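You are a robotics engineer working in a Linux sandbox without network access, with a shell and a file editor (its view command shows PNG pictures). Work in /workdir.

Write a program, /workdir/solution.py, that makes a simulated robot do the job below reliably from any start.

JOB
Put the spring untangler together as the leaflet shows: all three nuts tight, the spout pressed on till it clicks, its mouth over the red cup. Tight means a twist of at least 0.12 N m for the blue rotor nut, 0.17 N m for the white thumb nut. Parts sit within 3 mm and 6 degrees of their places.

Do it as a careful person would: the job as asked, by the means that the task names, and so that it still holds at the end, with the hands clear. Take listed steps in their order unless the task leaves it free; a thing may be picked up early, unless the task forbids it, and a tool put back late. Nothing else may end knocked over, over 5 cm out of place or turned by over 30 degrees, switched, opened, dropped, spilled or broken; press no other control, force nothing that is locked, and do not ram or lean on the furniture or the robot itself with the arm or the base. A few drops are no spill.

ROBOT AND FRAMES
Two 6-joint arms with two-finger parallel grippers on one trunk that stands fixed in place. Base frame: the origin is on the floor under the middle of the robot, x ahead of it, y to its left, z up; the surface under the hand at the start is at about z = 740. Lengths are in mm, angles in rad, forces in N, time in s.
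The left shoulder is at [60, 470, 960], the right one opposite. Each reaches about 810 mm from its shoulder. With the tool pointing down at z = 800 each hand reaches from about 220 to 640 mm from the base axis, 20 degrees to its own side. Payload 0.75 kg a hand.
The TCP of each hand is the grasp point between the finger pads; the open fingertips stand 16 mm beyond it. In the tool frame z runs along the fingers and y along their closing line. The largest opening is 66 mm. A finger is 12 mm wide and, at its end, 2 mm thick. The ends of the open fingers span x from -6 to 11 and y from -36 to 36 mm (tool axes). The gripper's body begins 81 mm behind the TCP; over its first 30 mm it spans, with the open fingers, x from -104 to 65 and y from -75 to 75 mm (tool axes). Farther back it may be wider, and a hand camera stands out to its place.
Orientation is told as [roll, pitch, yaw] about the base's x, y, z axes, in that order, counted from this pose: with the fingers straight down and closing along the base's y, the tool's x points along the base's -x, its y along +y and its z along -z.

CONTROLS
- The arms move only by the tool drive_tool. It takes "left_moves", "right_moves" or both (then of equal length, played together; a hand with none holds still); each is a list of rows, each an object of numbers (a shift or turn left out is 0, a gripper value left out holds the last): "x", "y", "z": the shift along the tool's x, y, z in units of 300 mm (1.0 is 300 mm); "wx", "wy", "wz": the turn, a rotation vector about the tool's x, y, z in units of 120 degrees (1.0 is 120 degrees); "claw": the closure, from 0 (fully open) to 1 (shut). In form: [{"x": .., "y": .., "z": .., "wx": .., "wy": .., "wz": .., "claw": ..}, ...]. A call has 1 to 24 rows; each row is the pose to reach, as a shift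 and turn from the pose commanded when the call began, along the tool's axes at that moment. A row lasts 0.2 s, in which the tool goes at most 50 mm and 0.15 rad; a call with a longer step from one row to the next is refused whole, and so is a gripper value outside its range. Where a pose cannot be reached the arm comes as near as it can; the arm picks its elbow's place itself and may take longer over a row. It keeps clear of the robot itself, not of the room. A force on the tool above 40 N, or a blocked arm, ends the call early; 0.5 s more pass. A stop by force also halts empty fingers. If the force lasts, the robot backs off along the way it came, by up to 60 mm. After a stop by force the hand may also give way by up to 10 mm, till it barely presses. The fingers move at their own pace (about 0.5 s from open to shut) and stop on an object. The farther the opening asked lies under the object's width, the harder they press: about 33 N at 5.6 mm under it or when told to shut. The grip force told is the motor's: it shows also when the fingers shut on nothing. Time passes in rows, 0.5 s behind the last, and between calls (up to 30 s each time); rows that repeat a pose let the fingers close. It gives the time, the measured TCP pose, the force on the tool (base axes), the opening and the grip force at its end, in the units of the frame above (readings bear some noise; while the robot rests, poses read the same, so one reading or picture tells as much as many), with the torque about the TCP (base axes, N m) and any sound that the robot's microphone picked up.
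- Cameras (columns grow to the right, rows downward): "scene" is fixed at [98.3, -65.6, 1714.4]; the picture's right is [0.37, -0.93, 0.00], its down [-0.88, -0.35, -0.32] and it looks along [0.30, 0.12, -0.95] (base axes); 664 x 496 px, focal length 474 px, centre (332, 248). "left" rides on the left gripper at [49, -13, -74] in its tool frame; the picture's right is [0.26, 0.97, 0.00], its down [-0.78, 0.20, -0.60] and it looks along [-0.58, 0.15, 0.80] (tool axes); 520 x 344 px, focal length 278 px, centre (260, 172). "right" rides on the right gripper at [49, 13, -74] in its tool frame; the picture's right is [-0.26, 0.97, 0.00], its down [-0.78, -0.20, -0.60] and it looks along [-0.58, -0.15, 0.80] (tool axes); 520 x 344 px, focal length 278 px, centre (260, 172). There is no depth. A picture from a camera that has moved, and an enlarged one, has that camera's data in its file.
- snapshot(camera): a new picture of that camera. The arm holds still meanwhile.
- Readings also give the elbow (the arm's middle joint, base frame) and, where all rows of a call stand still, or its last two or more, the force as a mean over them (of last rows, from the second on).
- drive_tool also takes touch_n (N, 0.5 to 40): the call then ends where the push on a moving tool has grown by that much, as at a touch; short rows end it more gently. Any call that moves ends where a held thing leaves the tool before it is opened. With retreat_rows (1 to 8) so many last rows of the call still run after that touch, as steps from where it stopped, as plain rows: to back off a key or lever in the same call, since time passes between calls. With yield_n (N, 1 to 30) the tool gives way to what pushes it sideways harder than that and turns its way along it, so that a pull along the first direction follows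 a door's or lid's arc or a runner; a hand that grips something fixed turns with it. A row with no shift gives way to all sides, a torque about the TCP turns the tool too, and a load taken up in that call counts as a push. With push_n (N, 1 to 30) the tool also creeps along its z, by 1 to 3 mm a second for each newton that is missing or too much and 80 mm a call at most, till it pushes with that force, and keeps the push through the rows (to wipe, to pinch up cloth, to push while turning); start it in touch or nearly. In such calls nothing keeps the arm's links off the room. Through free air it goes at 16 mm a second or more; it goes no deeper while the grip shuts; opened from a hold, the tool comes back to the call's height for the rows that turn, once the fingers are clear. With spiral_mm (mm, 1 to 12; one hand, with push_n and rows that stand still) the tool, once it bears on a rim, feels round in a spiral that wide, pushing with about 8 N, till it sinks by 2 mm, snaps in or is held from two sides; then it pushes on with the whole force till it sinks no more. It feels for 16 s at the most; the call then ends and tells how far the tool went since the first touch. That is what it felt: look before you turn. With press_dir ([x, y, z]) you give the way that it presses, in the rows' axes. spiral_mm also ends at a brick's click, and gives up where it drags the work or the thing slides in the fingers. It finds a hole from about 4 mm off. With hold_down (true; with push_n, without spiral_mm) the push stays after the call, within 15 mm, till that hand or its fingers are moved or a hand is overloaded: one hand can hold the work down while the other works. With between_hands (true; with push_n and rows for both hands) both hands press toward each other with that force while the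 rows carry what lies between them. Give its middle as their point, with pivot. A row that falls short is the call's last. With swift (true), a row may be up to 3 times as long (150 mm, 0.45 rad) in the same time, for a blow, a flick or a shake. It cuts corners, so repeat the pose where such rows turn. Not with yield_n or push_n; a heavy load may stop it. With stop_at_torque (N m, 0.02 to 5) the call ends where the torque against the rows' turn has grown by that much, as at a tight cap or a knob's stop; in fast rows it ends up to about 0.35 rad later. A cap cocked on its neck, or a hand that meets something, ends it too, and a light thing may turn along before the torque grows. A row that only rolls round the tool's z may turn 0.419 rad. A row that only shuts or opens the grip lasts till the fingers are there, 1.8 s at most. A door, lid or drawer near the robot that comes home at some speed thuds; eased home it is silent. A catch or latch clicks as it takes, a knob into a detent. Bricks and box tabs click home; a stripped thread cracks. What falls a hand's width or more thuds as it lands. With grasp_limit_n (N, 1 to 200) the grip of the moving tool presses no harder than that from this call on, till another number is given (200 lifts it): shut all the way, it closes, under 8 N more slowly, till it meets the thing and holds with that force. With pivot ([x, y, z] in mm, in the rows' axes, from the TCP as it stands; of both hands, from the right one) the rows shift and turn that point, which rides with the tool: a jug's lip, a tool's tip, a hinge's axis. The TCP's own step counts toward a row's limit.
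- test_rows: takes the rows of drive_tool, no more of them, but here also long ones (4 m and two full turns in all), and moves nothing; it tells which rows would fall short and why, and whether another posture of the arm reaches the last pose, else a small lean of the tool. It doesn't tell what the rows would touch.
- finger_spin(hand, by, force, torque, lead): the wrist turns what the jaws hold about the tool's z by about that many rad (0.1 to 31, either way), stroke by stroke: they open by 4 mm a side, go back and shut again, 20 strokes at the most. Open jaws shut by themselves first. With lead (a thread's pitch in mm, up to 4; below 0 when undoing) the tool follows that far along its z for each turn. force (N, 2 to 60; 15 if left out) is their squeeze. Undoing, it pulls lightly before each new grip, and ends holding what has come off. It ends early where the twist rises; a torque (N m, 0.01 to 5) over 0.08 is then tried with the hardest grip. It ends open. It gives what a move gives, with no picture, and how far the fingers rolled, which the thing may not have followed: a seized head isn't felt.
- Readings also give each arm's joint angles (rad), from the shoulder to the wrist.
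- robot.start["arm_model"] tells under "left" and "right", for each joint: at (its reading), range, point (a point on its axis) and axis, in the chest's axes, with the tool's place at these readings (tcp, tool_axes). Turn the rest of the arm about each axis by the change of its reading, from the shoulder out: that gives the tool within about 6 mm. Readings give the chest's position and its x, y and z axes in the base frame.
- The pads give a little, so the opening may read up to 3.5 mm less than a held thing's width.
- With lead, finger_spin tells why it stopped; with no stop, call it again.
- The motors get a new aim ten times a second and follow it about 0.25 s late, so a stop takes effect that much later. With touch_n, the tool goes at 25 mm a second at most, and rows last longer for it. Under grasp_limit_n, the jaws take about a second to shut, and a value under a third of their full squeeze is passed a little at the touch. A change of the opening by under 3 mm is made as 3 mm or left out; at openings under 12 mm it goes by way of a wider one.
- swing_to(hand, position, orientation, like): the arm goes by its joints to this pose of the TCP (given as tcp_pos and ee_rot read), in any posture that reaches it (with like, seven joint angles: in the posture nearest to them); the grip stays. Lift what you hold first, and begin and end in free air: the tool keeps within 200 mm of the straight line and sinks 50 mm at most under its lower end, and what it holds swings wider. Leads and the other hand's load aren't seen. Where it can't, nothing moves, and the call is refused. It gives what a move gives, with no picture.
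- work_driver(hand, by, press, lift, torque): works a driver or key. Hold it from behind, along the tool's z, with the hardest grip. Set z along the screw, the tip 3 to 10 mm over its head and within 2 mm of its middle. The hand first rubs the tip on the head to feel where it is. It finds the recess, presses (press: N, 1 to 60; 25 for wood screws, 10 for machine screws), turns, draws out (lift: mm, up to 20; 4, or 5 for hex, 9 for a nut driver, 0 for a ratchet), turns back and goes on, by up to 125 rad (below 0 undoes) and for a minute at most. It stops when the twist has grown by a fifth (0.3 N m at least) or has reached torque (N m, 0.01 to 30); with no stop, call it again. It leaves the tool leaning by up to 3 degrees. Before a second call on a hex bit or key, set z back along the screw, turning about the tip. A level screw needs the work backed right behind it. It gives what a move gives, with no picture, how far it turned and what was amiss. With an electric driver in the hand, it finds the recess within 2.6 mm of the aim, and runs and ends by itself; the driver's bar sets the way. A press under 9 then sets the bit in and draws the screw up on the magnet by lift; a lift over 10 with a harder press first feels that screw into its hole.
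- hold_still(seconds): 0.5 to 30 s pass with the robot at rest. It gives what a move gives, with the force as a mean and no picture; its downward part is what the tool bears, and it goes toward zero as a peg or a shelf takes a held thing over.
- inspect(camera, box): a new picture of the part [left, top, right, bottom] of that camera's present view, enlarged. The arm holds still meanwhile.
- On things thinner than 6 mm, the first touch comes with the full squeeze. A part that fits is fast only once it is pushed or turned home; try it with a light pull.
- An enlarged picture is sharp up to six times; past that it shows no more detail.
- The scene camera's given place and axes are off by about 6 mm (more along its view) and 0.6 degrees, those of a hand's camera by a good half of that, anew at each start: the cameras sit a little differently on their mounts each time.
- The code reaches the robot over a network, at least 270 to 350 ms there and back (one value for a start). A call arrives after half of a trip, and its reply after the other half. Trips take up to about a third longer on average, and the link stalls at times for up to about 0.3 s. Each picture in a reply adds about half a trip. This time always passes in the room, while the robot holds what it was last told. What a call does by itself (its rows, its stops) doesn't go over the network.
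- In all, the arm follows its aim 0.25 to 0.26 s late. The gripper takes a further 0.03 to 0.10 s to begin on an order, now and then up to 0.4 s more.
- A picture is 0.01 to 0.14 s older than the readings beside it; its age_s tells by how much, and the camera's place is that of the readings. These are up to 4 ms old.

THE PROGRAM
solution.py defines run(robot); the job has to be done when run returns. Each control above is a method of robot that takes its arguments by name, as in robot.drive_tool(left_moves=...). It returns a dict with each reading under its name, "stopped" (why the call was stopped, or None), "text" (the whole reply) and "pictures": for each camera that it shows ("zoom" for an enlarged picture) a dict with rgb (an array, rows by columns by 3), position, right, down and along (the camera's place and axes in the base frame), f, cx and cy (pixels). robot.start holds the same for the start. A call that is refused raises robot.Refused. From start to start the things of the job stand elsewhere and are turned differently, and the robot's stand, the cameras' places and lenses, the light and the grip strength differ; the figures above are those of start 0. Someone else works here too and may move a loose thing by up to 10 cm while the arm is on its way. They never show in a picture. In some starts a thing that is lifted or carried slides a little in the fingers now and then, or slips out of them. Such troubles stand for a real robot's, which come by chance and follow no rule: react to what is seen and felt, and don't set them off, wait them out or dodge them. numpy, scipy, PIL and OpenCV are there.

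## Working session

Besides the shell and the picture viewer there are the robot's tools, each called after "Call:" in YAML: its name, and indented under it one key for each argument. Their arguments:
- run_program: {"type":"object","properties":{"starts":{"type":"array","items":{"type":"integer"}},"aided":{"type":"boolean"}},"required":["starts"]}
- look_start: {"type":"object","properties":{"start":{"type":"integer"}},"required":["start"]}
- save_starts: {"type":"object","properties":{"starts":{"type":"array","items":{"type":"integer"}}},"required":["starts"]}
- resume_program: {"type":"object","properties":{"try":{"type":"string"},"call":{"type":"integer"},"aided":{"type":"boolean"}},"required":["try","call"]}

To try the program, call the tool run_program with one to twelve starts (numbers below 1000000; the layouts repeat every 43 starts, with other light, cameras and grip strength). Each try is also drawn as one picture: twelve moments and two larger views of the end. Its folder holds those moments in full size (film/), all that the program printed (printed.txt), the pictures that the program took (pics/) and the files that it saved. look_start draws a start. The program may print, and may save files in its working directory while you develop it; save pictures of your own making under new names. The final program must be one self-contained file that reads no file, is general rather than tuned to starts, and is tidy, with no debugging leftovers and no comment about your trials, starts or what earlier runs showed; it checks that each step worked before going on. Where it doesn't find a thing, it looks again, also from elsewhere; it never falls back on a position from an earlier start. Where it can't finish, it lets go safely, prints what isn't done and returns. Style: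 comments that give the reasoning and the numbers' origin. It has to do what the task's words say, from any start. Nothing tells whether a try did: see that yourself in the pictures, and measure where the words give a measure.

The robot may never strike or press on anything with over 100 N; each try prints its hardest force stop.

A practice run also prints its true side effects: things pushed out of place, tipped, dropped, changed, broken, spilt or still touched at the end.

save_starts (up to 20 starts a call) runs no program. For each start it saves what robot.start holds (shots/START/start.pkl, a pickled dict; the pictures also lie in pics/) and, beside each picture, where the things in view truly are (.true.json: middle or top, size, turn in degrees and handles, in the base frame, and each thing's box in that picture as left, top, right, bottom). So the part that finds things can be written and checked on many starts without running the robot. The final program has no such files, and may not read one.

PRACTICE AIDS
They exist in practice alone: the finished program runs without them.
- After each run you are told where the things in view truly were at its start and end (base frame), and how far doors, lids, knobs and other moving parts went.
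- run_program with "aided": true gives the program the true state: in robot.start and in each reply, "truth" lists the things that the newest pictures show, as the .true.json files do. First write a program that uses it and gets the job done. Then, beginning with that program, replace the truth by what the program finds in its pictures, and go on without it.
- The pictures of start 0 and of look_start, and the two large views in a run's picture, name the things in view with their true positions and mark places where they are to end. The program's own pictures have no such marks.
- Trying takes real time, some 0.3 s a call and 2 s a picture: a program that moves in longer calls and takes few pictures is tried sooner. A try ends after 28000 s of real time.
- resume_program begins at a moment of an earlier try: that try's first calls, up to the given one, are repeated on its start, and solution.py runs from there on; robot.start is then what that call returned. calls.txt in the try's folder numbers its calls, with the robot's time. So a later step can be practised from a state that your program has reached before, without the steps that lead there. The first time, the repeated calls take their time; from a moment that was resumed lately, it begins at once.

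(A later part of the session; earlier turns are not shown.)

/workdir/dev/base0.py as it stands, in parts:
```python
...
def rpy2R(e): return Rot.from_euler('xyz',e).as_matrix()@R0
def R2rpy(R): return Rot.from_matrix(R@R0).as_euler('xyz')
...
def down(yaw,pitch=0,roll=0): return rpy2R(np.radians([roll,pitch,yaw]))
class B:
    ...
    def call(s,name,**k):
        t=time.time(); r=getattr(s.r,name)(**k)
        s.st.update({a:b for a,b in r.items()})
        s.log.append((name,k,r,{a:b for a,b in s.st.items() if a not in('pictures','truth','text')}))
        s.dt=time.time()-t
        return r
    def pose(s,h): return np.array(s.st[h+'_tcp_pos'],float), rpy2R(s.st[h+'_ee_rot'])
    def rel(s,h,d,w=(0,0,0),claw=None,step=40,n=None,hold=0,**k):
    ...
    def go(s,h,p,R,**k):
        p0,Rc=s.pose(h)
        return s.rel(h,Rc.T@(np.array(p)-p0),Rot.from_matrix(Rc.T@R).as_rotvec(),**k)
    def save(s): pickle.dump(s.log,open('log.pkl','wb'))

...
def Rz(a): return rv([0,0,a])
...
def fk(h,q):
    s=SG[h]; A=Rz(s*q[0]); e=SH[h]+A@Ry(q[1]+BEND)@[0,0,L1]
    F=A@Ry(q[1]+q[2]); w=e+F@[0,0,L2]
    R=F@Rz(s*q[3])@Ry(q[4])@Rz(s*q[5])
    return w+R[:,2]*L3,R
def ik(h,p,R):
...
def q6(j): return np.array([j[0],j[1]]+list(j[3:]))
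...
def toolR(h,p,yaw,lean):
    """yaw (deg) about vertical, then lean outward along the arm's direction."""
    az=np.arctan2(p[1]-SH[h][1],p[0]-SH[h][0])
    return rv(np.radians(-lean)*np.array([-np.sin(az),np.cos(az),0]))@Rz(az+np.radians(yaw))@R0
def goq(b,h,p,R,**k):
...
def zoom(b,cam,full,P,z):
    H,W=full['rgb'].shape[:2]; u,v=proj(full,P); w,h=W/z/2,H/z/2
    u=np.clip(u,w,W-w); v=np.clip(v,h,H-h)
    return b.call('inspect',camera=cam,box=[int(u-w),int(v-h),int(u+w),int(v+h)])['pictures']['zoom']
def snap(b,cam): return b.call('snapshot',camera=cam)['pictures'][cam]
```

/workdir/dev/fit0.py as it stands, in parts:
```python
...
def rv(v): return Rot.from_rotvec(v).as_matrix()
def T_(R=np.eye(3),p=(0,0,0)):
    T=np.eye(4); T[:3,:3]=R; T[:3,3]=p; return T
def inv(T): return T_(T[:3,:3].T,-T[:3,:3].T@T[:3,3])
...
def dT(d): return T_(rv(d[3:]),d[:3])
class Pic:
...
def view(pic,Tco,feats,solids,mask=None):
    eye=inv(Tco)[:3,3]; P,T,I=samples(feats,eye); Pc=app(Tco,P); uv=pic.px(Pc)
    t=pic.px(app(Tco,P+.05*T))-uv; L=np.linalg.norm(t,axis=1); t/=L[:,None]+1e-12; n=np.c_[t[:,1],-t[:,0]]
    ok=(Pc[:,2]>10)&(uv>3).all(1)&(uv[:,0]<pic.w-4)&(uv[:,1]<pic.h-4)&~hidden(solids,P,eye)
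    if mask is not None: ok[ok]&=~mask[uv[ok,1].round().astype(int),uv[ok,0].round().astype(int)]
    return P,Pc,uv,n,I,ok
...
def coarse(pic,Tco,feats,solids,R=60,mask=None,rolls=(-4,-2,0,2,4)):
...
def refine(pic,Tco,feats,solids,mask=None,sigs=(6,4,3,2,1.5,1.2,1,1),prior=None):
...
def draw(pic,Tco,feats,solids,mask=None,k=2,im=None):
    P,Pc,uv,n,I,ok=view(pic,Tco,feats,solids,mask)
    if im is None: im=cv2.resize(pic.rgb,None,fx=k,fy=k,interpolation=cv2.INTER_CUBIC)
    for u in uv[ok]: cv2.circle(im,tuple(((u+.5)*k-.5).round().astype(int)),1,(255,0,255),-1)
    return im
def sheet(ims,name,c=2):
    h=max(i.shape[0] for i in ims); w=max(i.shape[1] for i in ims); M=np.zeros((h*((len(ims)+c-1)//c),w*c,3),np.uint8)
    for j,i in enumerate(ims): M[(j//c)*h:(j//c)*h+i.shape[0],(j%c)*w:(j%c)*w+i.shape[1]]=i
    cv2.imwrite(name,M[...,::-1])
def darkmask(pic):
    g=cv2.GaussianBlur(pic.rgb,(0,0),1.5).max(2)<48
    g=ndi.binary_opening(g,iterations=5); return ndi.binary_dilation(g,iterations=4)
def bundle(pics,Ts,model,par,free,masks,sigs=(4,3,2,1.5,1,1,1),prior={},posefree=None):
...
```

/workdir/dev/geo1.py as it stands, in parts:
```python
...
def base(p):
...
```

View /workdir/pics/a.png

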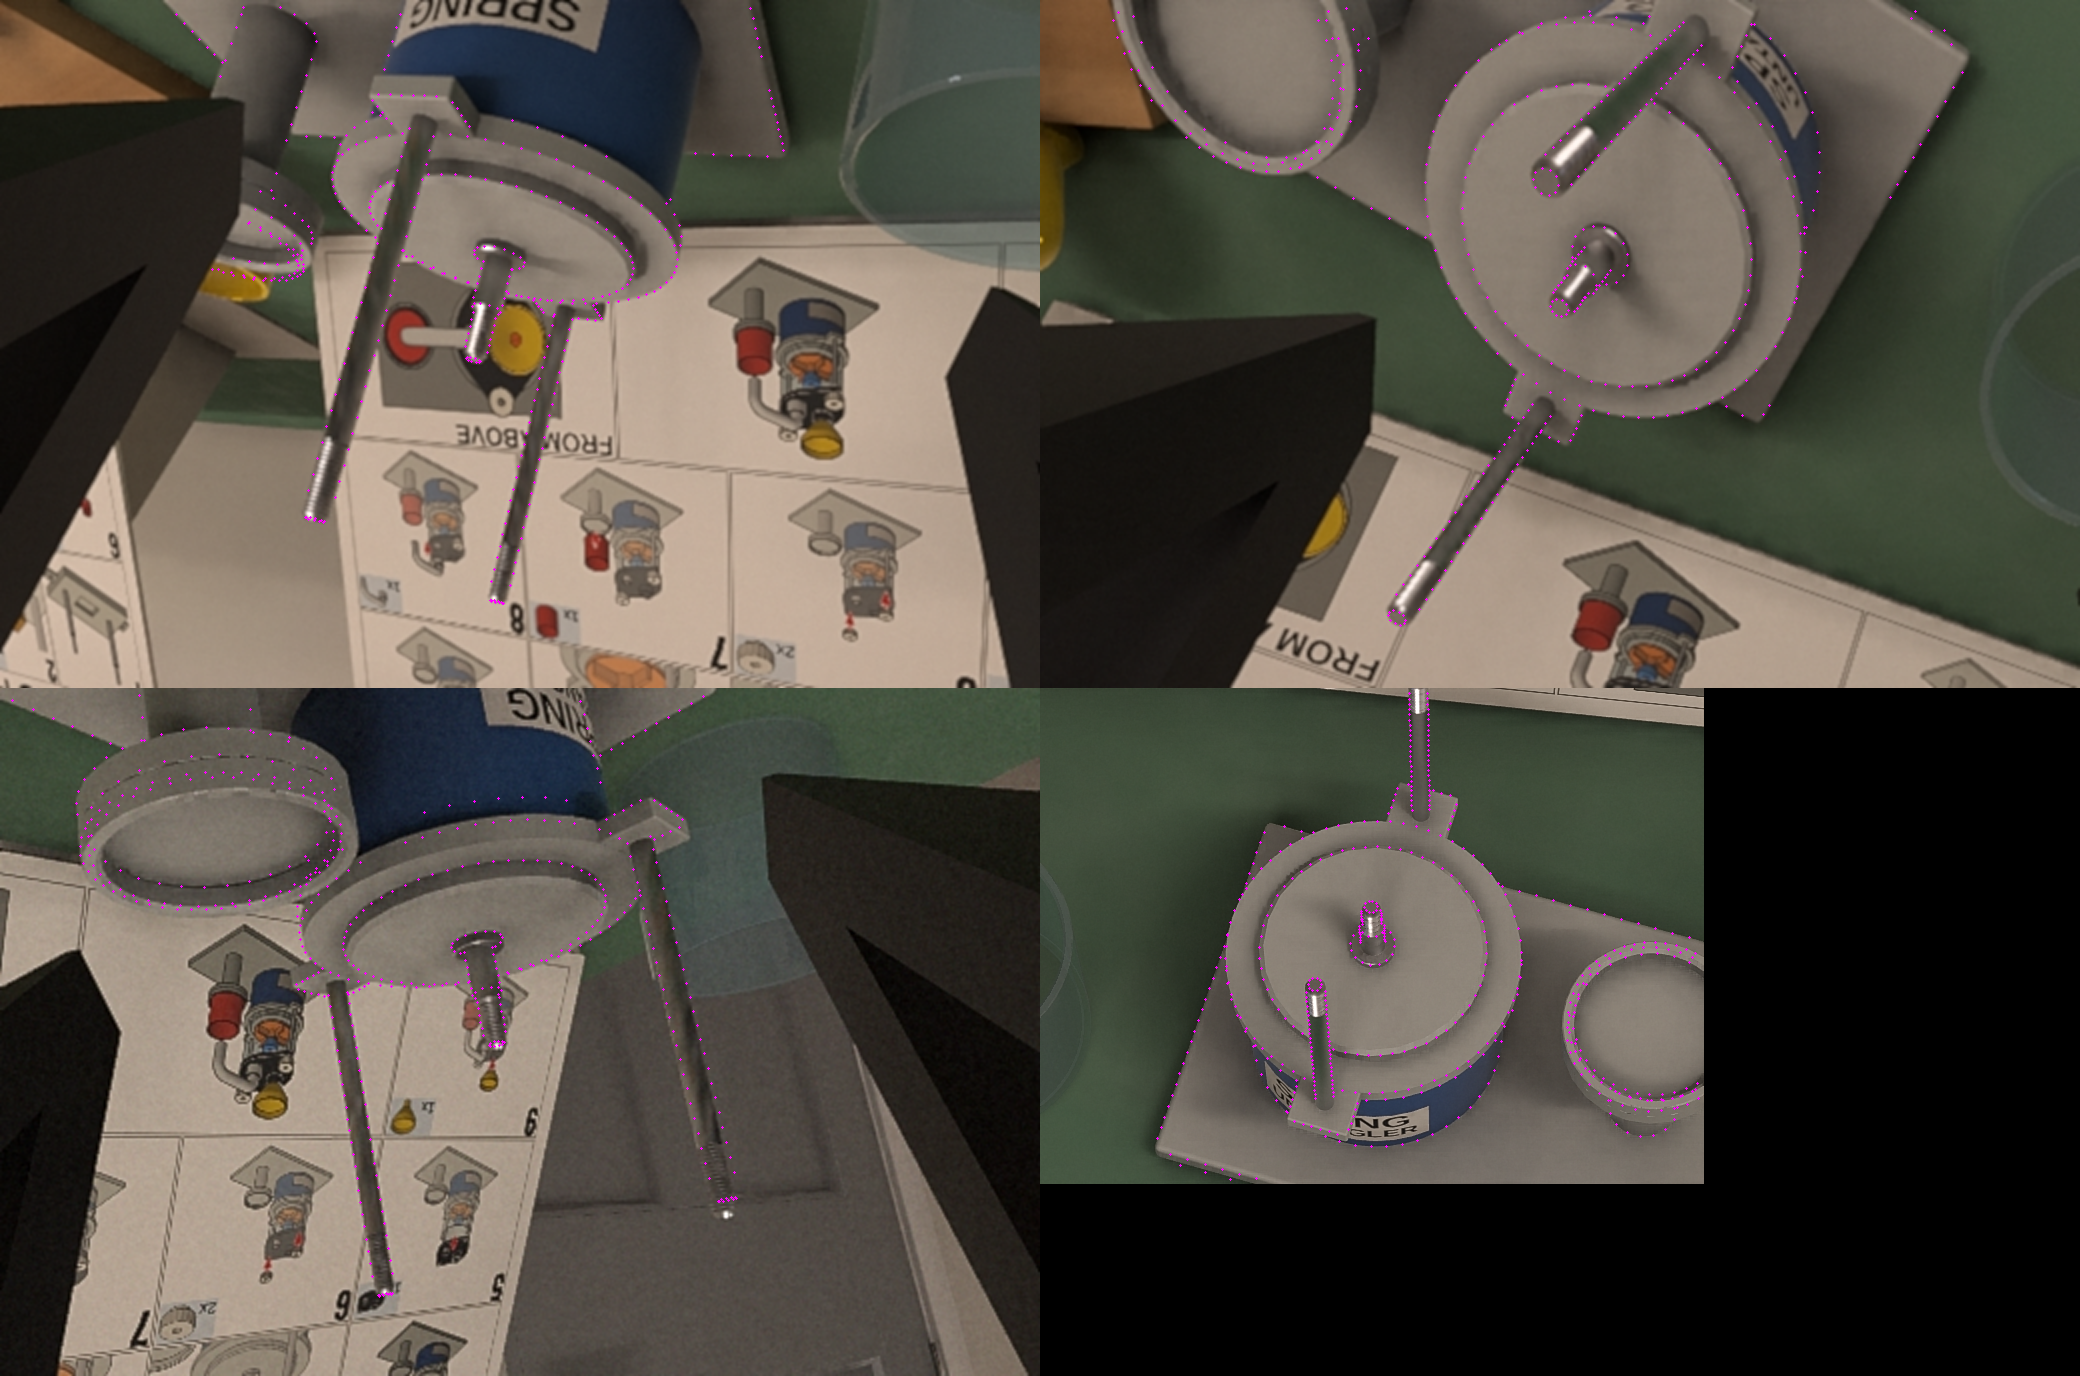

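```bash
cd /workdir; cat > dev/geo2.py <<'EOF'
import sys; sys.path.insert(0,'/workdir/dev')
from geo1 import *
L=pickle.load(open('runs/006_start1/log.pkl','rb'))
Tb=T_(rv([0,0,np.radians(-103)]),np.array([509,28,740])-rv([0,0,np.radians(-103)])@[34,0,0])
par,Ts,idx=pickle.load(open('dev/geo1.pkl','rb'))
par.update(zr=70,zr0=62,zd=75,ze=70,zt=166,zs=109,zh=82,rh=28.5,rhi=25,zh0=68,zhf=74,rm=42,ey=62)
F,S=base(par); pics=[];T2=[];ms=[]
rng=np.random.default_rng(0)
for i,T in zip(idx,Ts):
    n,k,r,st=L[i]; pic=Pic(list(r['pictures'].values())[0]); m=darkmask(pic) if k['camera']!='scene' else None
    if k['camera']=='right':
        m=None; W=pic.T.copy(); W[:3,3]+=[-8.7,4.2,1.8]; W[:3,:3]=rv(np.radians([1.2,-2.3,-.5]))@W[:3,:3]; T=coarse(pic,inv(W)@Tb,F,S,R=20,rolls=(-1,0,1))
    best=max((refine(pic,T@dT(np.r_[rng.normal(size=3)*1.0,rng.normal(size=3)*.008]*(j>0)),F,S,m) for j in range(8)),key=lambda a:a[1])
    print(i,round(best[1],2),end=' | ')
    pics.append(pic);T2.append(best[0]);ms.append(m)
free=[k for k in par if k not in('len','y1','zt')]
par,Ts=bundle(pics,T2,base,par,free,ms,sigs=(3,2,1.5,1,1,1,1))
F,S=base(par)
pickle.dump((par,Ts,idx),open('dev/geo2.pkl','wb'))
sheet([draw(pics[j],Ts[j],F,S,ms[j],k=2)[:560,:800] for j in (21,25)],'pics/a.png')
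for pic,T,i in zip(pics,Ts,idx):
    Tt=Tb@inv(T); st=L[i][3]; h=L[i][1]['camera']
    print(i,h,np.round(Tt[:3,3]-pic.T[:3,3],1),np.round(np.degrees(Rot.from_matrix(Tt[:3,:3]@pic.T[:3,:3].T).as_rotvec()),2),end='\n' if L[i][0]=='inspect' else ' ')
EOF
python3 dev/geo2.py
```

```text
2 0.73 | 3 0.73 | 5 0.74 | 6 0.69 | 8 0.72 | 9 0.68 | 14 0.82 | 15 0.69 | 18 0.75 | 19 0.73 | 21 0.74 | 22 0.67 | 24 0.82 | 25 0.76 | 27 0.74 | 28 0.68 | 31 0.76 | 32 0.78 | 35 0.7 | 36 0.74 | 38 0.73 | 39 0.69 | 41 0.68 | 42 0.62 | 44 0.59 | 45 0.64 | 48 0.64 | 55 0.62 | x0=-57.91(0.02) zp=9.99(0.05) zr=72.07(0.04) rr=47.10(0.01) zr0=65.90(0.05) zd=76.29(0.04) rd=36.04(0.01) rm=41.60(0.02) yr=51.93(0.02) ze=71.39(0.04) rrod=2.81(0.01) rtip=2.00(0.02) ex=10.05(0.02) ey=61.13(0.03) xh=92.12(0.02) zh=81.33(0.05) rh=28.30(0.02) rhi=25.07(0.02) zh0=65.91(0.06) rp=11.53(0.03) zhf=77.27(0.05) zs=109.81(0.06) rst=1.97(0.03) zc=80.38(0.05) zs1=95.36(0.07) rs=3.88(0.02) rc=7.00(0.02)
feat: 0:0.93/-0.17 1:1.00/0.01 2:0.97/0.04 3:0.91/-0.04 4:0.37/0.24 5:0.70/0.71 7:0.56/0.29 8:0.81/-0.09 9:0.84/0.11 10:0.82/0.04 11:0.86/0.08 12:0.72/-0.01 13:0.81/0.06 14:0.68/-0.03 15:0.89/-0.00 16:0.83/-0.17 17:0.79/-0.24 18:0.88/0.04 19:0.77/0.03 20:0.79/-0.15 21:0.87/0.37 22:0.90/0.17 23:0.43/0.10 24:0.41/-0.58 25:0.85/-0.02 26:0.72/-0.20 27:0.87/0.32 28:0.75/0.10 29:0.70/-0.04 30:0.67/-0.05 31:0.70/0.02 32:0.74/-0.06 33:0.71/-0.01
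2 left [2.3 0.4 2. ] [-2.46  0.17  0.69] 3 left [2.1 1.  1.8] [-2.59  0.17  0.69]
5 left [2.7 0.2 3. ] [-2.57  0.21  1.27] 6 left [2.4 0.5 3.3] [-2.6   0.23  1.3 ]
8 left [2.6 1.4 6.5] [-2.14  0.22  2.29] 9 left [2.6 2.7 6.2] [-2.2   0.14  2.06]
14 left [-1.3  6.   4.4] [-0.71  1.93  1.97] 15 left [-1.5  5.4  3.9] [-0.77  1.96  2.07]
18 left [2.1 3.7 3.5] [-2.49  0.31  0.72] 19 left [2.  3.3 3.2] [-2.46  0.27  0.79]
21 left [ 0.2 -0.6  0.9] [-2.89  0.22  0.72] 22 left [-0.1 -0.8  0.9] [-2.87  0.17  0.77]
24 left [1.1 6.1 4.5] [-2.36  0.65  0.85] 25 left [0.6 6.2 4. ] [-2.4   0.54  0.86]
27 left [-2.8 -0.5  0.5] [-2.99  0.39  0.71] 28 left [-2.9 -0.2  0.8] [-3.02  0.41  0.76]
31 left [-2.5  6.7  3.7] [-2.61  0.78  0.89] 32 left [-2.2  7.1  3.3] [-2.67  0.84  0.79]
35 right [-9.   4.   3.9] [ 1.2  -2.36 -0.54] 36 right [-8.2  4.   4.7] [ 1.15 -2.2  -0.49]
38 right [-9.1  1.9  6.4] [ 1.21 -1.74 -0.14] 39 right [-9.6  1.8  5.7] [ 1.31 -1.92 -0.15]
41 right [-7.9  2.3 13.1] [-0.1  -0.96  0.2 ] 42 right [-10.5   0.9   4.5] [ 1.38 -2.14 -0.03]
44 right [-5.8  0.4 12.2] [0.62 0.11 1.22] 45 right [-10.5   2.5   4.2] [ 2.41 -1.88  0.14]
48 scene [ 3.2  6.3 -8.1] [-0.06  0.13 -0.72]
55 scene [ 3.5  6.3 -7.8] [-0.05  0.14 -0.73]
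```

View /workdir/pics/a.png

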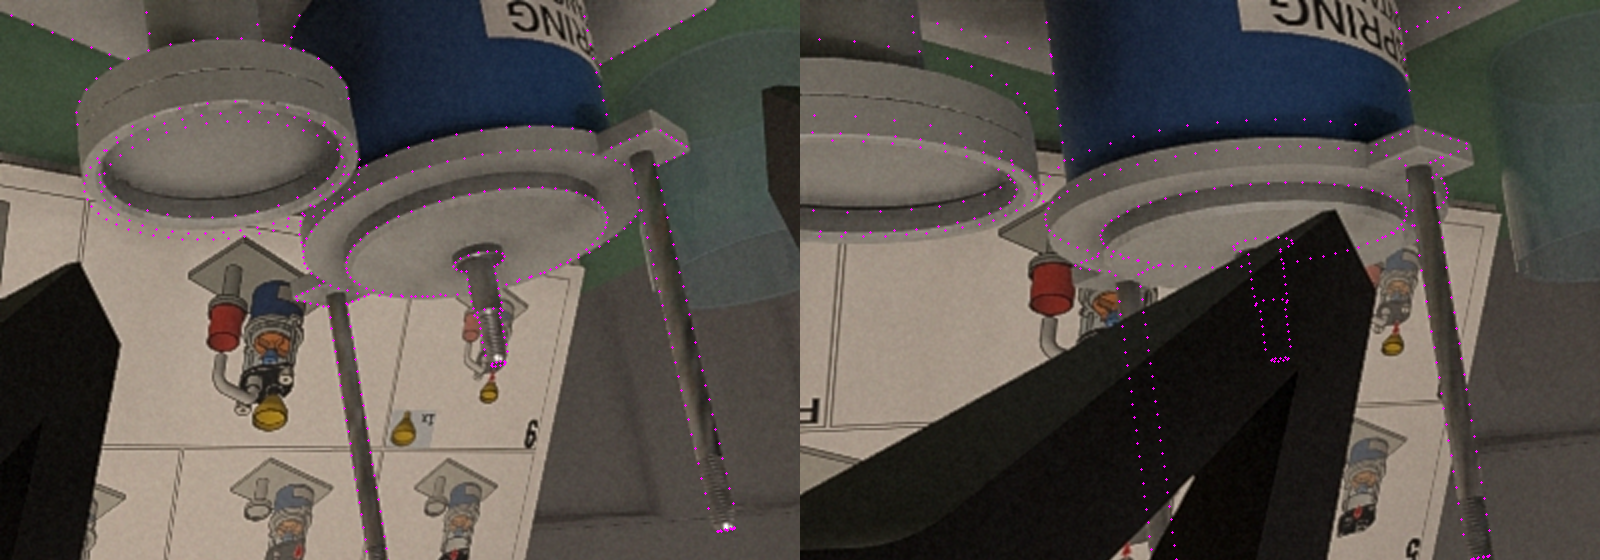

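```bash
cd /workdir; cat > dev/geo3.py <<'EOF'
import sys; sys.path.insert(0,'/workdir/dev')
from fit0 import *
L=pickle.load(open('runs/006_start1/log.pkl','rb'))
ERR={'left':([1,1,3],[-2.5,.3,1.3]),'right':([-8.7,3,5],[1.2,-2.2,-.3]),'scene':([3.3,6.3,-8],[-.05,.14,-.72])}
def cam(i):
    n,k,r,st=L[i]; pic=Pic(list(r['pictures'].values())[0]); W=pic.T.copy(); e=ERR[k['camera']]; W[:3,3]+=e[0]; W[:3,:3]=rv(np.radians(e[1]))@W[:3,:3]
    return pic,W,(darkmask(pic) if k['camera']=='left' else None)
def rotor(p):
    F=[('o',0,0,p['zd'],p['r'],70),('o',0,0,0,p['r'],50),('o',0,0,16,p['rh'],30),('o',0,0,16,p['rb'],20),('s',0,0,p['zd'],16,p['rh'],p['rh'],6)]
    S=[('c',0,0,0,p['zd'],p['r'],p['r']),('c',0,0,0,16,p['rh'],p['rh']),('b',(-p['rv'],-p['w'],0),(p['rv'],p['w'],p['zv'])),('b',(-p['w'],-p['rv'],0),(p['w'],p['rv'],p['zv']))]
    for k in range(4):
        R=rv([0,0,k*np.pi/2])
        for s in(1,-1): F.append(('l',R@[p['rh']+1,s*p['w'],p['zv']],R@[p['rv'],s*p['w'],p['zv']],10))
        F.append(('l',R@[p['rv'],-p['w'],p['zv']],R@[p['rv'],p['w'],p['zv']],3))
    return F,S
def nut(p):
    return [('o',0,0,p['h'],p['r'],60),('o',0,0,p['h'],p['rb'],20),('o',0,0,p['zk'],p['r'],40),('s',0,0,p['zk'],p['h'],p['r'],p['r'],6),('o',0,0,0,p['rs'],20),('s',0,0,0,p['zk'],p['rs'],p['rs'],4)],[('c',0,0,p['zk'],p['h'],p['r'],p['r']),('c',0,0,0,p['zk'],p['rs'],p['rs'])]
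def cup(p):
    return [('o',0,0,48,p['r'],70),('o',0,0,48,p['ri'],60),('s',0,0,0,48,p['r0'],p['r'],20),('o',0,0,0,p['r0'],50)],[('c',0,0,0,48,p['r0'],p['r'])]
def funnel(p):
    return [('o',0,0,52,p['r'],70),('o',0,0,52,p['ri'],60),('s',0,0,p['zb'],52,p['r'],p['r'],5),('o',0,0,p['zb'],p['r'],50),('s',0,0,p['zs'],p['zb'],p['rs1'],p['r'],20),('s',0,0,0,p['zs'],p['rs'],p['rs'],8)],[('c',0,0,p['zb'],52,p['r'],p['r']),('c',0,0,p['zs'],p['zb'],p['rs1'],p['r']),('c',0,0,0,p['zs'],p['rs'],p['rs'])]
def lid(p):
    F=[];R,r,yh=p['R'],p['re'],p['yh']; a=np.arcsin((R-r)/yh)
    for z in(p['t'],0):
        F+=[('o',0,0,z,R,20,-a,a),('o',0,0,z,R,20,np.pi-a,np.pi+a),('o',0,yh,z,r,8,a,np.pi-a),('o',0,-yh,z,r,8,np.pi+a,2*np.pi-a)]
        for sx in(1,-1):
            for sy in(1,-1): F.append(('l',(sx*R*np.cos(a),sy*R*np.sin(a),z),(sx*r*np.cos(a),sy*(yh+r*np.sin(a)),z),14))
    F+=[('o',0,52,p['t'],p['rh'],16),('o',0,-52,p['t'],p['rh'],16),('o',p['xf'],0,22,p['rf'],36),('o',p['xf'],0,22,p['rfi'],30),('s',p['xf'],0,p['t'],22,p['rf'],p['rf'],6),
        ('o',p['xs'],0,p['zs'],p['rst'],26),('o',p['xs'],0,p['zs'],p['rsi'],20),('s',p['xs'],0,p['t'],p['zs']-1.5,p['rs'],p['rs'],6),('o',p['xs'],0,p['t'],p['rs'],20),('o',p['xf'],0,p['t'],p['rf'],20)]
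    S=[('c',0,y,0,p['t'],*[R-(R-r)*abs(y)/yh]*2) for y in np.linspace(-yh,yh,15)]+[('c',p['xf'],0,0,22,p['rf'],p['rf']),('c',p['xs'],0,0,p['zs'],p['rs'],p['rs'])]
    return F,S
def spout(p):
    # origin: middle of the socket's mouth; z up the socket leg; x to the outlet leg
    H,X,b0,b1,r=p['H'],p['X'],p['b0'],p['b1'],p['r']; C=[];D=[]
    for t in np.linspace(p['hc']+1,H-b0,3): C.append((0,0,t)); D.append((0,0,1))
    for a in np.linspace(0,np.pi/2,9)[1:-1]: C.append((b0-b0*np.cos(a),0,H-b0+b0*np.sin(a))); D.append((np.sin(a),0,np.cos(a)))
    for t in np.linspace(b0,X-b1,20): C.append((t,0,H)); D.append((1,0,0))
    for a in np.linspace(0,np.pi/2,11)[1:-1]: C.append((X-b1+b1*np.sin(a),0,H-b1+b1*np.cos(a))); D.append((np.cos(a),0,-np.sin(a)))
    for t in np.linspace(H-b1,p['zm']+1,12): C.append((X,0,t)); D.append((0,0,-1))
    C=np.array(C,float); D=np.array(D,float)
    F=[('t',C,D,r),('s',0,0,0,p['hc'],p['rc'],p['rc'],10),('o',0,0,0,p['rc'],40),('o',0,0,p['hc'],p['rc'],40),('o',X,0,p['zm'],r,30),('o',0,0,0,p['rci'],30),('o',X,0,p['zm'],p['ri'],20)]
    S=[('c',0,0,0,p['hc'],p['rc'],p['rc']),('c',X,0,p['zm'],H-b1,r,r)]+[('k',c,r-.2) for c in C[:-12]]
    return F,S
def P(x,y,yaw,z=740): return T_(rv([0,0,np.radians(yaw)]),(x,y,z))
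Rs=rv([0,0,np.radians(37)])@rv([np.radians(-90),0,0])
jobs={'rotor':(rotor,dict(zd=4,r=28,rh=8,rb=4.2,w=1.5,rv=27,zv=14),[P(313,43,139)],[49,59,64],[]),
'blue':(nut,dict(h=14,r=11.7,rb=2.8,zk=5,rs=7.5),[P(394,42,0)],[59,89],['h']),
'white':(nut,dict(h=15,r=12.2,rb=2.8,zk=5,rs=7.5),[P(332,-125,0)],[59,100,54],['h']),
'cup':(cup,dict(r=24,ri=22,r0=24),[P(393,-166,0)],[52,95],['r']),
'funnel':(funnel,dict(r=28,ri=26,zb=42,zs=14,rs=8,rs1=8),[P(576,-138,0)],[53,105,9],['r']),
'lid':(lid,dict(R=43,re=9,yh=52,t=8,rh=3.8,xf=-18,rf=13,rfi=9,xs=26,zs=21,rst=7,rsi=5,rs=8),[P(321,164,96)],[51,69,74],['R']),
'spout':(spout,dict(H=31,X=68,b0=10,b1=12,r=7.5,hc=17,rc=11,zm=-10,rci=8.5,ri=6),[T_(R,np.array([293,-50,749])-R@[32,0,14]) for R in [rv([0,0,np.radians(37)])@rv([np.radians(90),0,0])]],[54,84,110,64],['rc'])}
ims=[]
rng=np.random.default_rng(0)
for nm in sys.argv[1:]:
    model,par,T0,ids,fixed=jobs[nm]; F,S=model(par); pics=[];Ts=[];ms=[]
    for i in ids:
        pic,W,m=cam(i); m=None if nm=='lid' else m
        T=coarse(pic,inv(W)@T0[0],F,S,R=40,mask=m,rolls=(-2,0,2))
        T,q,e=refine(pic,T,F,S,m); pics.append(pic);Ts.append(T);ms.append(m)
    print('==',nm)
    par,Ts=bundle(pics,Ts,model,par,[k for k in par if k not in fixed],ms,sigs=(6,5,4,3,2,1.5,1,1,1))
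    F,S=model(par)
    for pic,T,m in zip(pics,Ts,ms):
        im=draw(pic,T,F,S,m,k=1); u=view(pic,T,F,S)[2].mean(0).astype(int); a,b=np.clip(u[1]-150,0,pic.h-300),np.clip(u[0]-200,0,pic.w-400); ims.append(im[a:a+300,b:b+400])
sheet(ims,'pics/a.png',5)
EOF
python3 dev/geo3.py rotor blue white cup funnel lid spout
```

```text
== rotor
zd=3.15(0.05) r=30.79(0.09) rh=9.48(0.03) rb=4.35(0.03) w=1.56(0.01) rv=29.72(0.09) zv=13.93(0.04)
feat: 0:0.96/-0.03 1:0.68/0.34 2:0.86/-0.02 3:0.85/0.03 4:0.92/-0.01 5:1.00/0.04 6:1.00/-0.04 7:1.00/0.20 8:0.97/-0.12 9:1.00/0.10 10:1.00/-0.02 11:1.00/0.02 12:0.97/-0.07 13:1.00/-0.09 14:1.00/0.00 15:0.97/0.11 16:1.00/-0.09
== blue
r=11.33(0.12) rb=2.92(0.05) zk=5.61(0.12) rs=7.04(0.17)
feat: 0:0.94/0.02 1:0.97/0.02 2:0.88/-0.07 3:0.50/-1.02 4:0.83/0.04 5:1.00/0.02
== white
r=12.29(0.05) rb=3.21(0.04) zk=5.71(0.09) rs=7.62(0.12)
feat: 0:0.87/-0.00 1:0.83/0.03 2:0.68/-0.05 3:0.64/-0.23 4:0.75/-0.00 5:0.67/0.29
== cup
ri=21.80(0.03) r0=23.97(0.05)
feat: 0:0.76/0.02 1:0.71/-0.01 2:0.88/-0.05 3:0.77/0.03
== funnel
ri=25.80(0.02) zb=41.93(0.07) zs=13.28(1.87) rs=7.45(0.09) rs1=9.06(1.24)
feat: 0:0.83/-0.00 1:0.88/-0.00 2:0.84/-0.01 3:0.75/0.05 4:0.71/-0.04 5:0.68/0.02
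== lid
re=9.28(0.10) yh=51.72(0.13) t=7.80(0.03) rh=3.85(0.04) xf=-18.04(0.03) rf=12.33(0.02) rfi=9.37(0.03) xs=24.14(0.03) zs=20.10(0.05) rst=6.98(0.02) rsi=4.75(0.02) rs=7.85(0.02)
feat: 0:1.00/-0.04 1:0.94/-0.01 2:0.94/-0.08 3:1.00/0.07 4:1.00/-0.12 5:0.98/0.12 6:0.78/-0.07 7:1.00/-0.01 8:0.87/0.12 9:1.00/0.08 10:1.00/0.04 12:0.57/0.08 13:1.00/1.00 14:1.00/-0.06 16:0.41/-0.73 17:0.44/0.36 18:0.70/0.12 19:0.83/0.03 20:0.83/-0.15 21:0.83/0.03 22:0.95/0.02 23:0.78/-0.01 24:0.94/-0.03 25:0.79/-0.03
== spout
H=33.06(0.09) X=66.91(0.19) b0=9.90(0.15) b1=16.18(0.13) r=7.88(0.02) hc=15.68(0.06) zm=-7.94(0.08) rci=11.10(0.06) ri=7.86(0.05)
feat: 0:0.85/0.01 1:0.61/-0.23 2:0.71/0.05 3:0.74/-0.01 4:0.85/-0.19 5:0.70/-0.03 6:0.84/-0.08
```

View /workdir/pics/a.png

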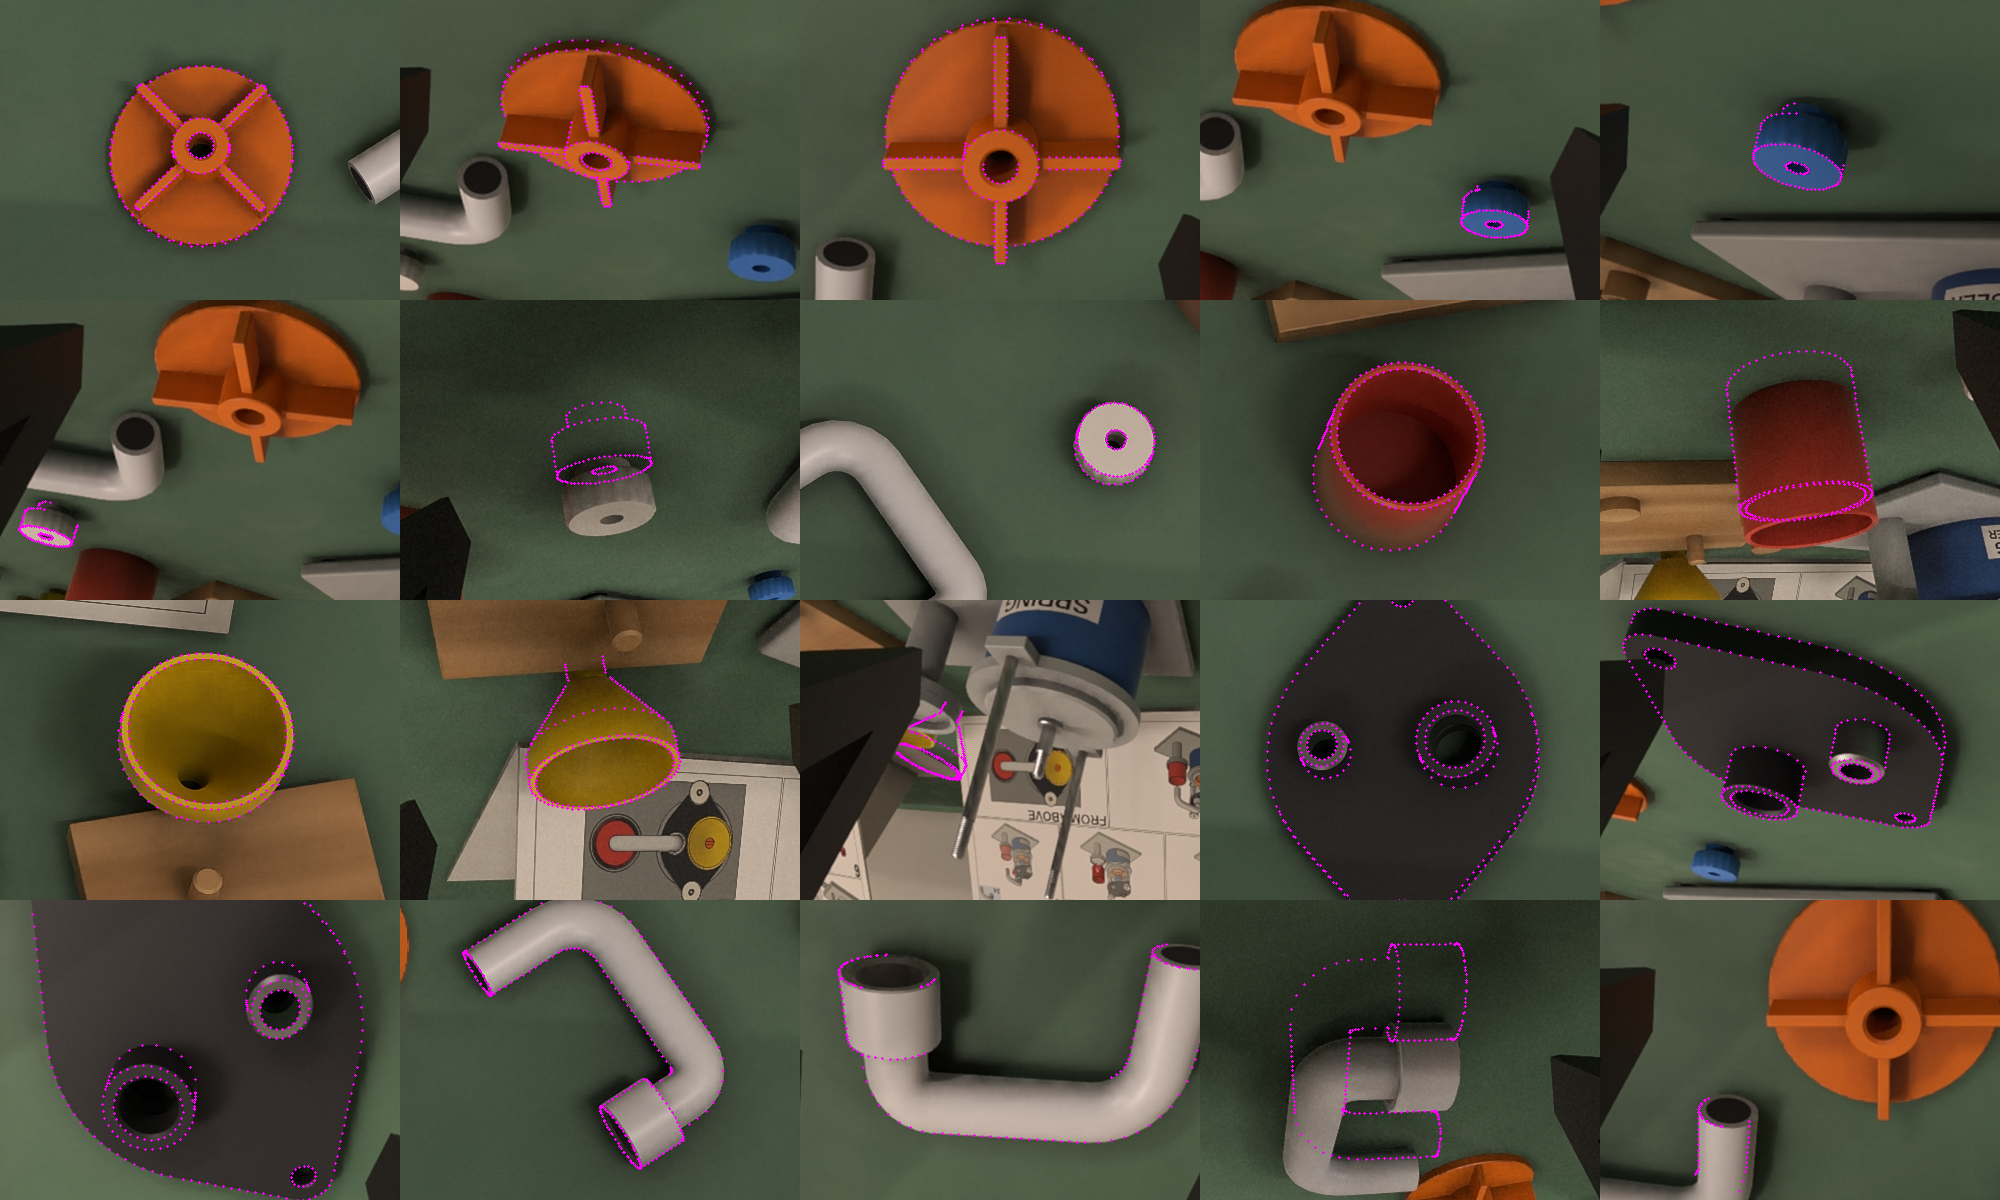

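```bash
cd /workdir; cat dev/base0.py > solution.py; cat >> solution.py <<'EOF'
def rowto(h,qa,qb):
    p0,Ra=fk(h,qa); p,R=fk(h,qb); a=Ra.T@(p-p0)/300; w=Rot.from_matrix(Ra.T@R).as_rotvec()/np.radians(120)
    return dict(zip(['x','y','z','wx','wy','wz'],map(float,[*a,*w])))
def run(robot):
    b=B(robot); h='left'
    goq(b,'right',np.array([250,-400,1100.]),down(0))
    p=np.array([440,120,980.]); R=toolR(h,p,0,0); q0=ik(h,p,R)
    r=b.call('swing_to',hand=h,position=p.tolist(),orientation=R2rpy(R).tolist()); print(r['text'])
    qc=q0.copy(); out=[]
    for j in range(6):
        st=[.004,.004,.005,.006,.006,.006][j]
        for k in [1,2,3,4,5,4,3,2,1,0,-1,-2,-3,-4,-5,-3,-1,0]:
            q=q0.copy(); q[j]+=k*st
            r=b.call('drive_tool',left_moves=[rowto(h,qc,q)]*2); qc=q
            pic=None
            if k in(5,3,1,-1,-3,-5): pic=b.call('inspect',camera=h,box=[130,50,390,222])['pictures']['zoom']
            out.append((j,k,q,q6(r['left_joint angles']),r['left_contact_force'],r['left_ft_torque'],r['left_tcp_pos'],r['left_ee_rot'],pic))
    pickle.dump(out,open('fr.pkl','wb'))
EOF
```

```text
(no output)
```

Call:
run_program:
  starts: [1]

```text
start 1: the program ran to its end; ended at 166 s after 170 calls; force stops 0; side effects: none; picture: runs/007_start1/film.png
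truly, at the start (base frame, mm): untangler base middle [509.0, 28.0, 823.0], turned -103.0 degrees; orange rotor middle [313.0, 43.0, 748.0], turned 139.0 degrees; clear drum middle [512.0, 197.0, 775.0], turned -76.0 degrees; black drum lid middle [321.0, 164.0, 751.0], turned 96.0 degrees; red catch cup middle [393.0, -166.0, 764.0], turned -169.0 degrees; yellow funnel middle [576.0, -138.0, 766.0], turned 179.0 degrees; blue rotor nut middle [394.0, 42.0, 747.0], turned -60.0 degrees; white thumb nut middle [231.0, -199.0, 747.0], turned 34.0 degrees; white thumb nut middle [332.0, -125.0, 747.0], turned -126.0 degrees; grey outlet spout middle [293.0, -50.0, 749.0], turned 37.0 degrees; brass thumb nut middle [413.0, -283.0, 747.0], turned -90.0 degrees; ram bar middle [350.0, -340.0, 747.0], turned -90.0 degrees; peg board middle [509.0, -160.0, 759.0], turned -76.0 degrees; steel lever middle [280.0, -343.0, 754.0], turned 180.0 degrees; red spacer middle [473.0, -285.0, 750.0], turned -90.0 degrees; brass thumb nut middle [413.0, -343.0, 747.0], turned -90.0 degrees
truly, at the end (base frame, mm): untangler base middle [509.0, 28.0, 823.0], turned -103.0 degrees; orange rotor middle [313.0, 43.0, 748.0], turned 139.0 degrees; clear drum middle [512.0, 197.0, 775.0], turned -76.0 degrees; black drum lid middle [321.0, 164.0, 751.0], turned 96.0 degrees; red catch cup middle [393.0, -166.0, 764.0], turned -169.0 degrees; yellow funnel middle [576.0, -138.0, 766.0], turned 179.0 degrees; blue rotor nut middle [394.0, 42.0, 747.0], turned -60.0 degrees; white thumb nut middle [231.0, -199.0, 747.0], turned 34.0 degrees; white thumb nut middle [332.0, -125.0, 747.0], turned -126.0 degrees; grey outlet spout middle [293.0, -50.0, 749.0], turned 37.0 degrees; leaflet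 middle [739.0, 56.0, 873.0], turned -92.0 degrees; steel lever middle [280.0, -343.0, 754.0], turned 180.0 degrees; black ball knob middle [280.0, -490.0, 753.0], turned -90.0 degrees; peg board middle [509.0, -160.0, 759.0], turned -76.0 degrees; ram bar middle [350.0, -340.0, 747.0], turned -90.0 degrees; brass die middle [350.0, -490.0, 751.0], turned -90.0 degrees
t: 4.0
left_tcp_pos: [436.8, 123.2, 972.0]
left_ee_rot: [0.002, 0.028, -0.74]
left_contact_force: [-8.8, 7.8, -2.4]
left_ft_torque: [0.17, 0.11, -0.02]
left_opening: 66.1
left_finger_force: 0.0
left_joint angles: [0.744, 0.595, 0.0, 0.988, -0.002, 1.588, 0.003]
left_elbow: [219.9, 322.8, 1174.9]
right_tcp_pos: [250.1, -397.5, 1097.8]
right_ee_rot: [0.011, -0.005, 0.002]
right_contact_force: [4.0, 2.7, 3.0]
right_ft_torque: [0.02, -0.2, 0.01]
right_opening: 66.1
right_finger_force: 0.1
right_joint angles: [0.356, -0.51, 0.0, 1.925, 0.009, 1.719, 0.354]
right_elbow: [-27.9, -502.9, 1250.9]
chest position: [0.1, 0.1, 960.0]
chest axes: [[1.0, 0.0, 0.0], [0.0, 1.0, 0.0], [0.0, 0.0, 1.0]]
```

```bash
cd /workdir; cat > dev/an1.py <<'EOF'
import sys; sys.path.insert(0,'/workdir/dev')
from base0 import *
import geo1, fit0, glob
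from fit0 import *
out=pickle.load(open(sorted(glob.glob('runs/*/fr.pkl'))[-1],'rb'))
par=pickle.load(open('dev/geo2.pkl','rb'))[0]; par.update(zh=78,zhf=72); F,S=geo1.base(par)
Tb=T_(rv([0,0,np.radians(-103)]),np.array([509,28,740])-rv([0,0,np.radians(-103)])@[34,0,0])
def J(h,q):
    p,R=fk(h,q); o=[]
    for j in range(6):
        d=np.zeros(6); d[j]=1e-5; p2,R2=fk(h,q+d); o.append(np.r_[(p2-p)/1000,Rot.from_matrix(R2@R.T).as_rotvec()]/1e-5)
    return np.array(o).T
T=None; M=None; line=''
for j,k,q,qm,f,t,p,e,pic in out:
    tau=J('left',qm).T@np.r_[f,t]; s=''
    if pic:
        pc=Pic(pic); m=darkmask(pc); Th=T_(rpy2R(e),p)
        if T is None: T=coarse(pc,inv(pc.T)@Tb,F,S,mask=m); M=inv(T_(fk('left',qm)[1],fk('left',qm)[0]))@pc.T
        else: T=coarse(pc,inv(pc.T)@Er@Tb,F,S,mask=m,R=12,rolls=(0,))
        T,a,b_=refine(pc,T,F,S,m); Er=pc.T@T@inv(Tb); W=Tb@inv(T)@inv(M); qt=ik('left',W[:3,3],W[:3,:3])
        if k==1 and j==0 and 'q00' not in globals(): q00=qt-qm
        s='<%.1f>'%((qt-qm-q00)[j]*1000)
    line+=' %d:%.0f/%.2f%s'%(k,(qm-q)[j]*1000,tau[j],s)
    if k==0 and len(line.split())>12: print(j,line,'\n  others',np.round((qm-q)*1000)); line=''
EOF
python3 dev/an1.py
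```

```text
0  1:-1/-0.05<0.0> 2:-2/0.45 3:-2/-0.16<0.1> 4:-3/-0.25 5:-0/-0.34<0.3> 4:4/0.05 3:5/-0.15<-0.1> 2:2/-0.31 1:1/0.21<-0.9> 0:5/0.05 -1:4/0.15<-1.0> -2:4/-0.13 -3:3/0.29<0.2> -4:3/0.28 -5:4/-0.28<0.4> -3:-2/-0.41<-0.8> -1:-0/0.00<-1.1> 0:-4/-0.27 
  others [-4. 16.  1.  3.  3. -2.]
1  1:12/-0.27<0.4> 2:8/-1.78 3:9/-1.14<-0.3> 4:8/-1.20 5:13/0.89<0.7> 4:17/0.26 3:23/1.37<-1.4> 2:27/0.42 1:31/0.50<-1.3> 0:33/0.17 -1:37/1.41<0.5> -2:41/0.67 -3:42/0.58<-1.1> -4:42/-0.19 -5:44/1.90<0.8> -3:36/-1.38<0.3> -1:27/0.75<0.2> 0:23/-0.19 
  others [-0. 23. -1.  0.  4.  2.]
2  1:3/-2.73<-1.2> 2:6/-2.64 3:1/0.64<0.2> 4:5/-2.05 5:2/-1.30<-1.7> 4:5/1.44 3:10/0.12<-0.2> 2:12/1.74 1:13/1.48<0.9> 0:9/2.43 -1:9/1.99<-1.1> -2:4/2.74 -3:5/-0.21<1.1> -4:5/2.52 -5:10/0.95<1.9> -3:0/-0.39<1.9> -1:-7/-1.79<-0.2> 0:-3/-1.17 
  others [ 1. 21. -3. -3.  1.  2.]
3  1:-6/-0.10<0.9> 2:-3/-0.03 3:-1/0.03<2.0> 4:-7/-0.12 5:-4/-0.23<1.0> 4:2/-0.09 3:1/0.05<1.3> 2:2/-0.08 1:3/-0.16<-0.3> 0:2/0.11 -1:-3/-0.16<0.3> -2:3/-0.19 -3:4/0.15<0.0> -4:5/0.18 -5:-1/0.14<0.1> -3:-5/-0.06<0.9> -1:-1/-0.14<0.6> 0:-7/-0.12 
  others [-0. 17.  8. -7. -1.  2.]
4  1:-3/0.40<0.8> 2:-8/-1.08 3:-3/0.31<-0.1> 4:3/1.53 5:-3/-0.04<1.0> 4:6/1.70 3:7/0.69<-0.2> 2:-3/-0.94 1:3/1.18<2.3> 0:1/0.04 -1:7/0.55<0.3> -2:4/-0.05 -3:8/0.86<-0.6> -4:4/0.05 -5:10/0.76<1.3> -3:-2/-0.56<1.3> -1:-5/-0.71<-0.4> 0:-4/-0.26 
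  others [-0. 17.  6.  0. -4.  2.]
5  1:-4/-0.00<-0.6> 2:-7/-0.03 3:-8/-0.03<0.3> 4:-8/0.02 5:-7/-0.03<-0.3> 4:-1/-0.01 3:-1/-0.00<1.0> 2:5/0.02 1:6/0.02<-0.2> 0:5/0.03 -1:6/0.03<0.9> -2:3/0.01 -3:4/0.02<1.1> -4:5/-0.02 -5:2/0.00<1.2> -3:-6/-0.01<1.1> -1:-4/-0.04<0.5> 0:-5/-0.03 
  others [-0. 17.  8.  2.  1. -5.]
```

```bash
cd /workdir; cat dev/base0.py > solution.py; cat >> solution.py <<'EOF'
def extra(r): return [l for l in r['text'].split('\n') if not l.startswith(('left_','right_','t:','chest','left joints','right joints'))]
def tr(r,n): return [(t['centre'],t['yaw'],t['tilt']) for t in r['truth'] if n in t['name']]
def run(robot):
    b=B(robot); h='left'
    goq(b,'right',np.array([250,-400,1100.]),down(0))
    f=snap(b,'scene'); v=f['position']-np.array([470,150,1150.]); v/=np.linalg.norm(v)
    p=np.array([470,150,1150.])
    az=np.array([410,-320,0.]); z=az-v*(az@v); z/=np.linalg.norm(z)
    for x,claw in [(-v,0),(-v,1),(np.cross(v,z),1),(v,0.6)]:
        R=np.c_[x,np.cross(z,x),z]
        try: r=b.call('swing_to',hand=h,position=p.tolist(),orientation=R2rpy(R).tolist())
        except robot.Refused as e: print(e); continue
        r=b.rel(h,[0,0,0],claw=claw,hold=3); print(r['left_opening'],r['left_finger_force'],np.round(r['left_joint angles'],2))
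        f=snap(b,'scene'); zoom(b,'scene',f,p-z*70,3.2); snap(b,'left')
    p=np.array([430,150,1000.]); R=toolR(h,p,0,10)
    r=b.call('swing_to',hand=h,position=p.tolist(),orientation=R2rpy(R).tolist(),like=[.7,.4,0,1.2,0,1.4,0]); print(np.round(r['left_joint angles'],2))
    # grip the shaft
    E=rv(np.radians([-2.5,.3,.8])); yaw=np.radians(-103); C=np.array([509,28,740])-Rz(yaw)@[34,0,0]
    a=Rz(yaw)@[0,1,0]
    Rt=rv(np.radians(14)*a)@down(-103); print(Rt[:,2])
    g=C+[0,0,99]-np.array([-2,-3,2.5])
    R=E.T@Rt
    b.rel(h,[0,0,0],claw=0.65,hold=2)
    goq(b,h,g-Rt[:,2]*90,R); snap(b,h); b.go(h,g-Rt[:,2]*40,R); b.go(h,g-Rt[:,2]*40,R); snap(b,h)
    r=b.go(h,g,R,step=10); r=b.go(h,g,R); snap(b,h); print(g,r['left_tcp_pos'],extra(r))
    r=b.rel(h,[0,0,0],claw=1,hold=4); print(r['left_opening'],r['left_finger_force'],tr(r,'base')); snap(b,h)
    for k in range(4):
        p,Rm=b.pose(h); r=b.rel(h,Rm.T@[-20,8,0],step=5); print(r['left_tcp_pos'],r['left_contact_force'],tr(r,'base'),extra(r))
    for k in range(4):
        p,Rm=b.pose(h); r=b.rel(h,Rm.T@[0,0,8],step=5); print(r['left_tcp_pos'],r['left_contact_force'],tr(r,'base'),extra(r))
    snap(b,h)
    for k in range(4):
        p,Rm=b.pose(h); r=b.rel(h,Rm.T@[0,0,-8],step=5); print(r['left_tcp_pos'],r['left_contact_force'],tr(r,'base'),extra(r))
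    r=b.rel(h,[0,0,0],claw=.65,hold=4); b.rel(h,[0,0,-110]); snap(b,'scene')
    b.save()
EOF
```

```text
(no output)
```

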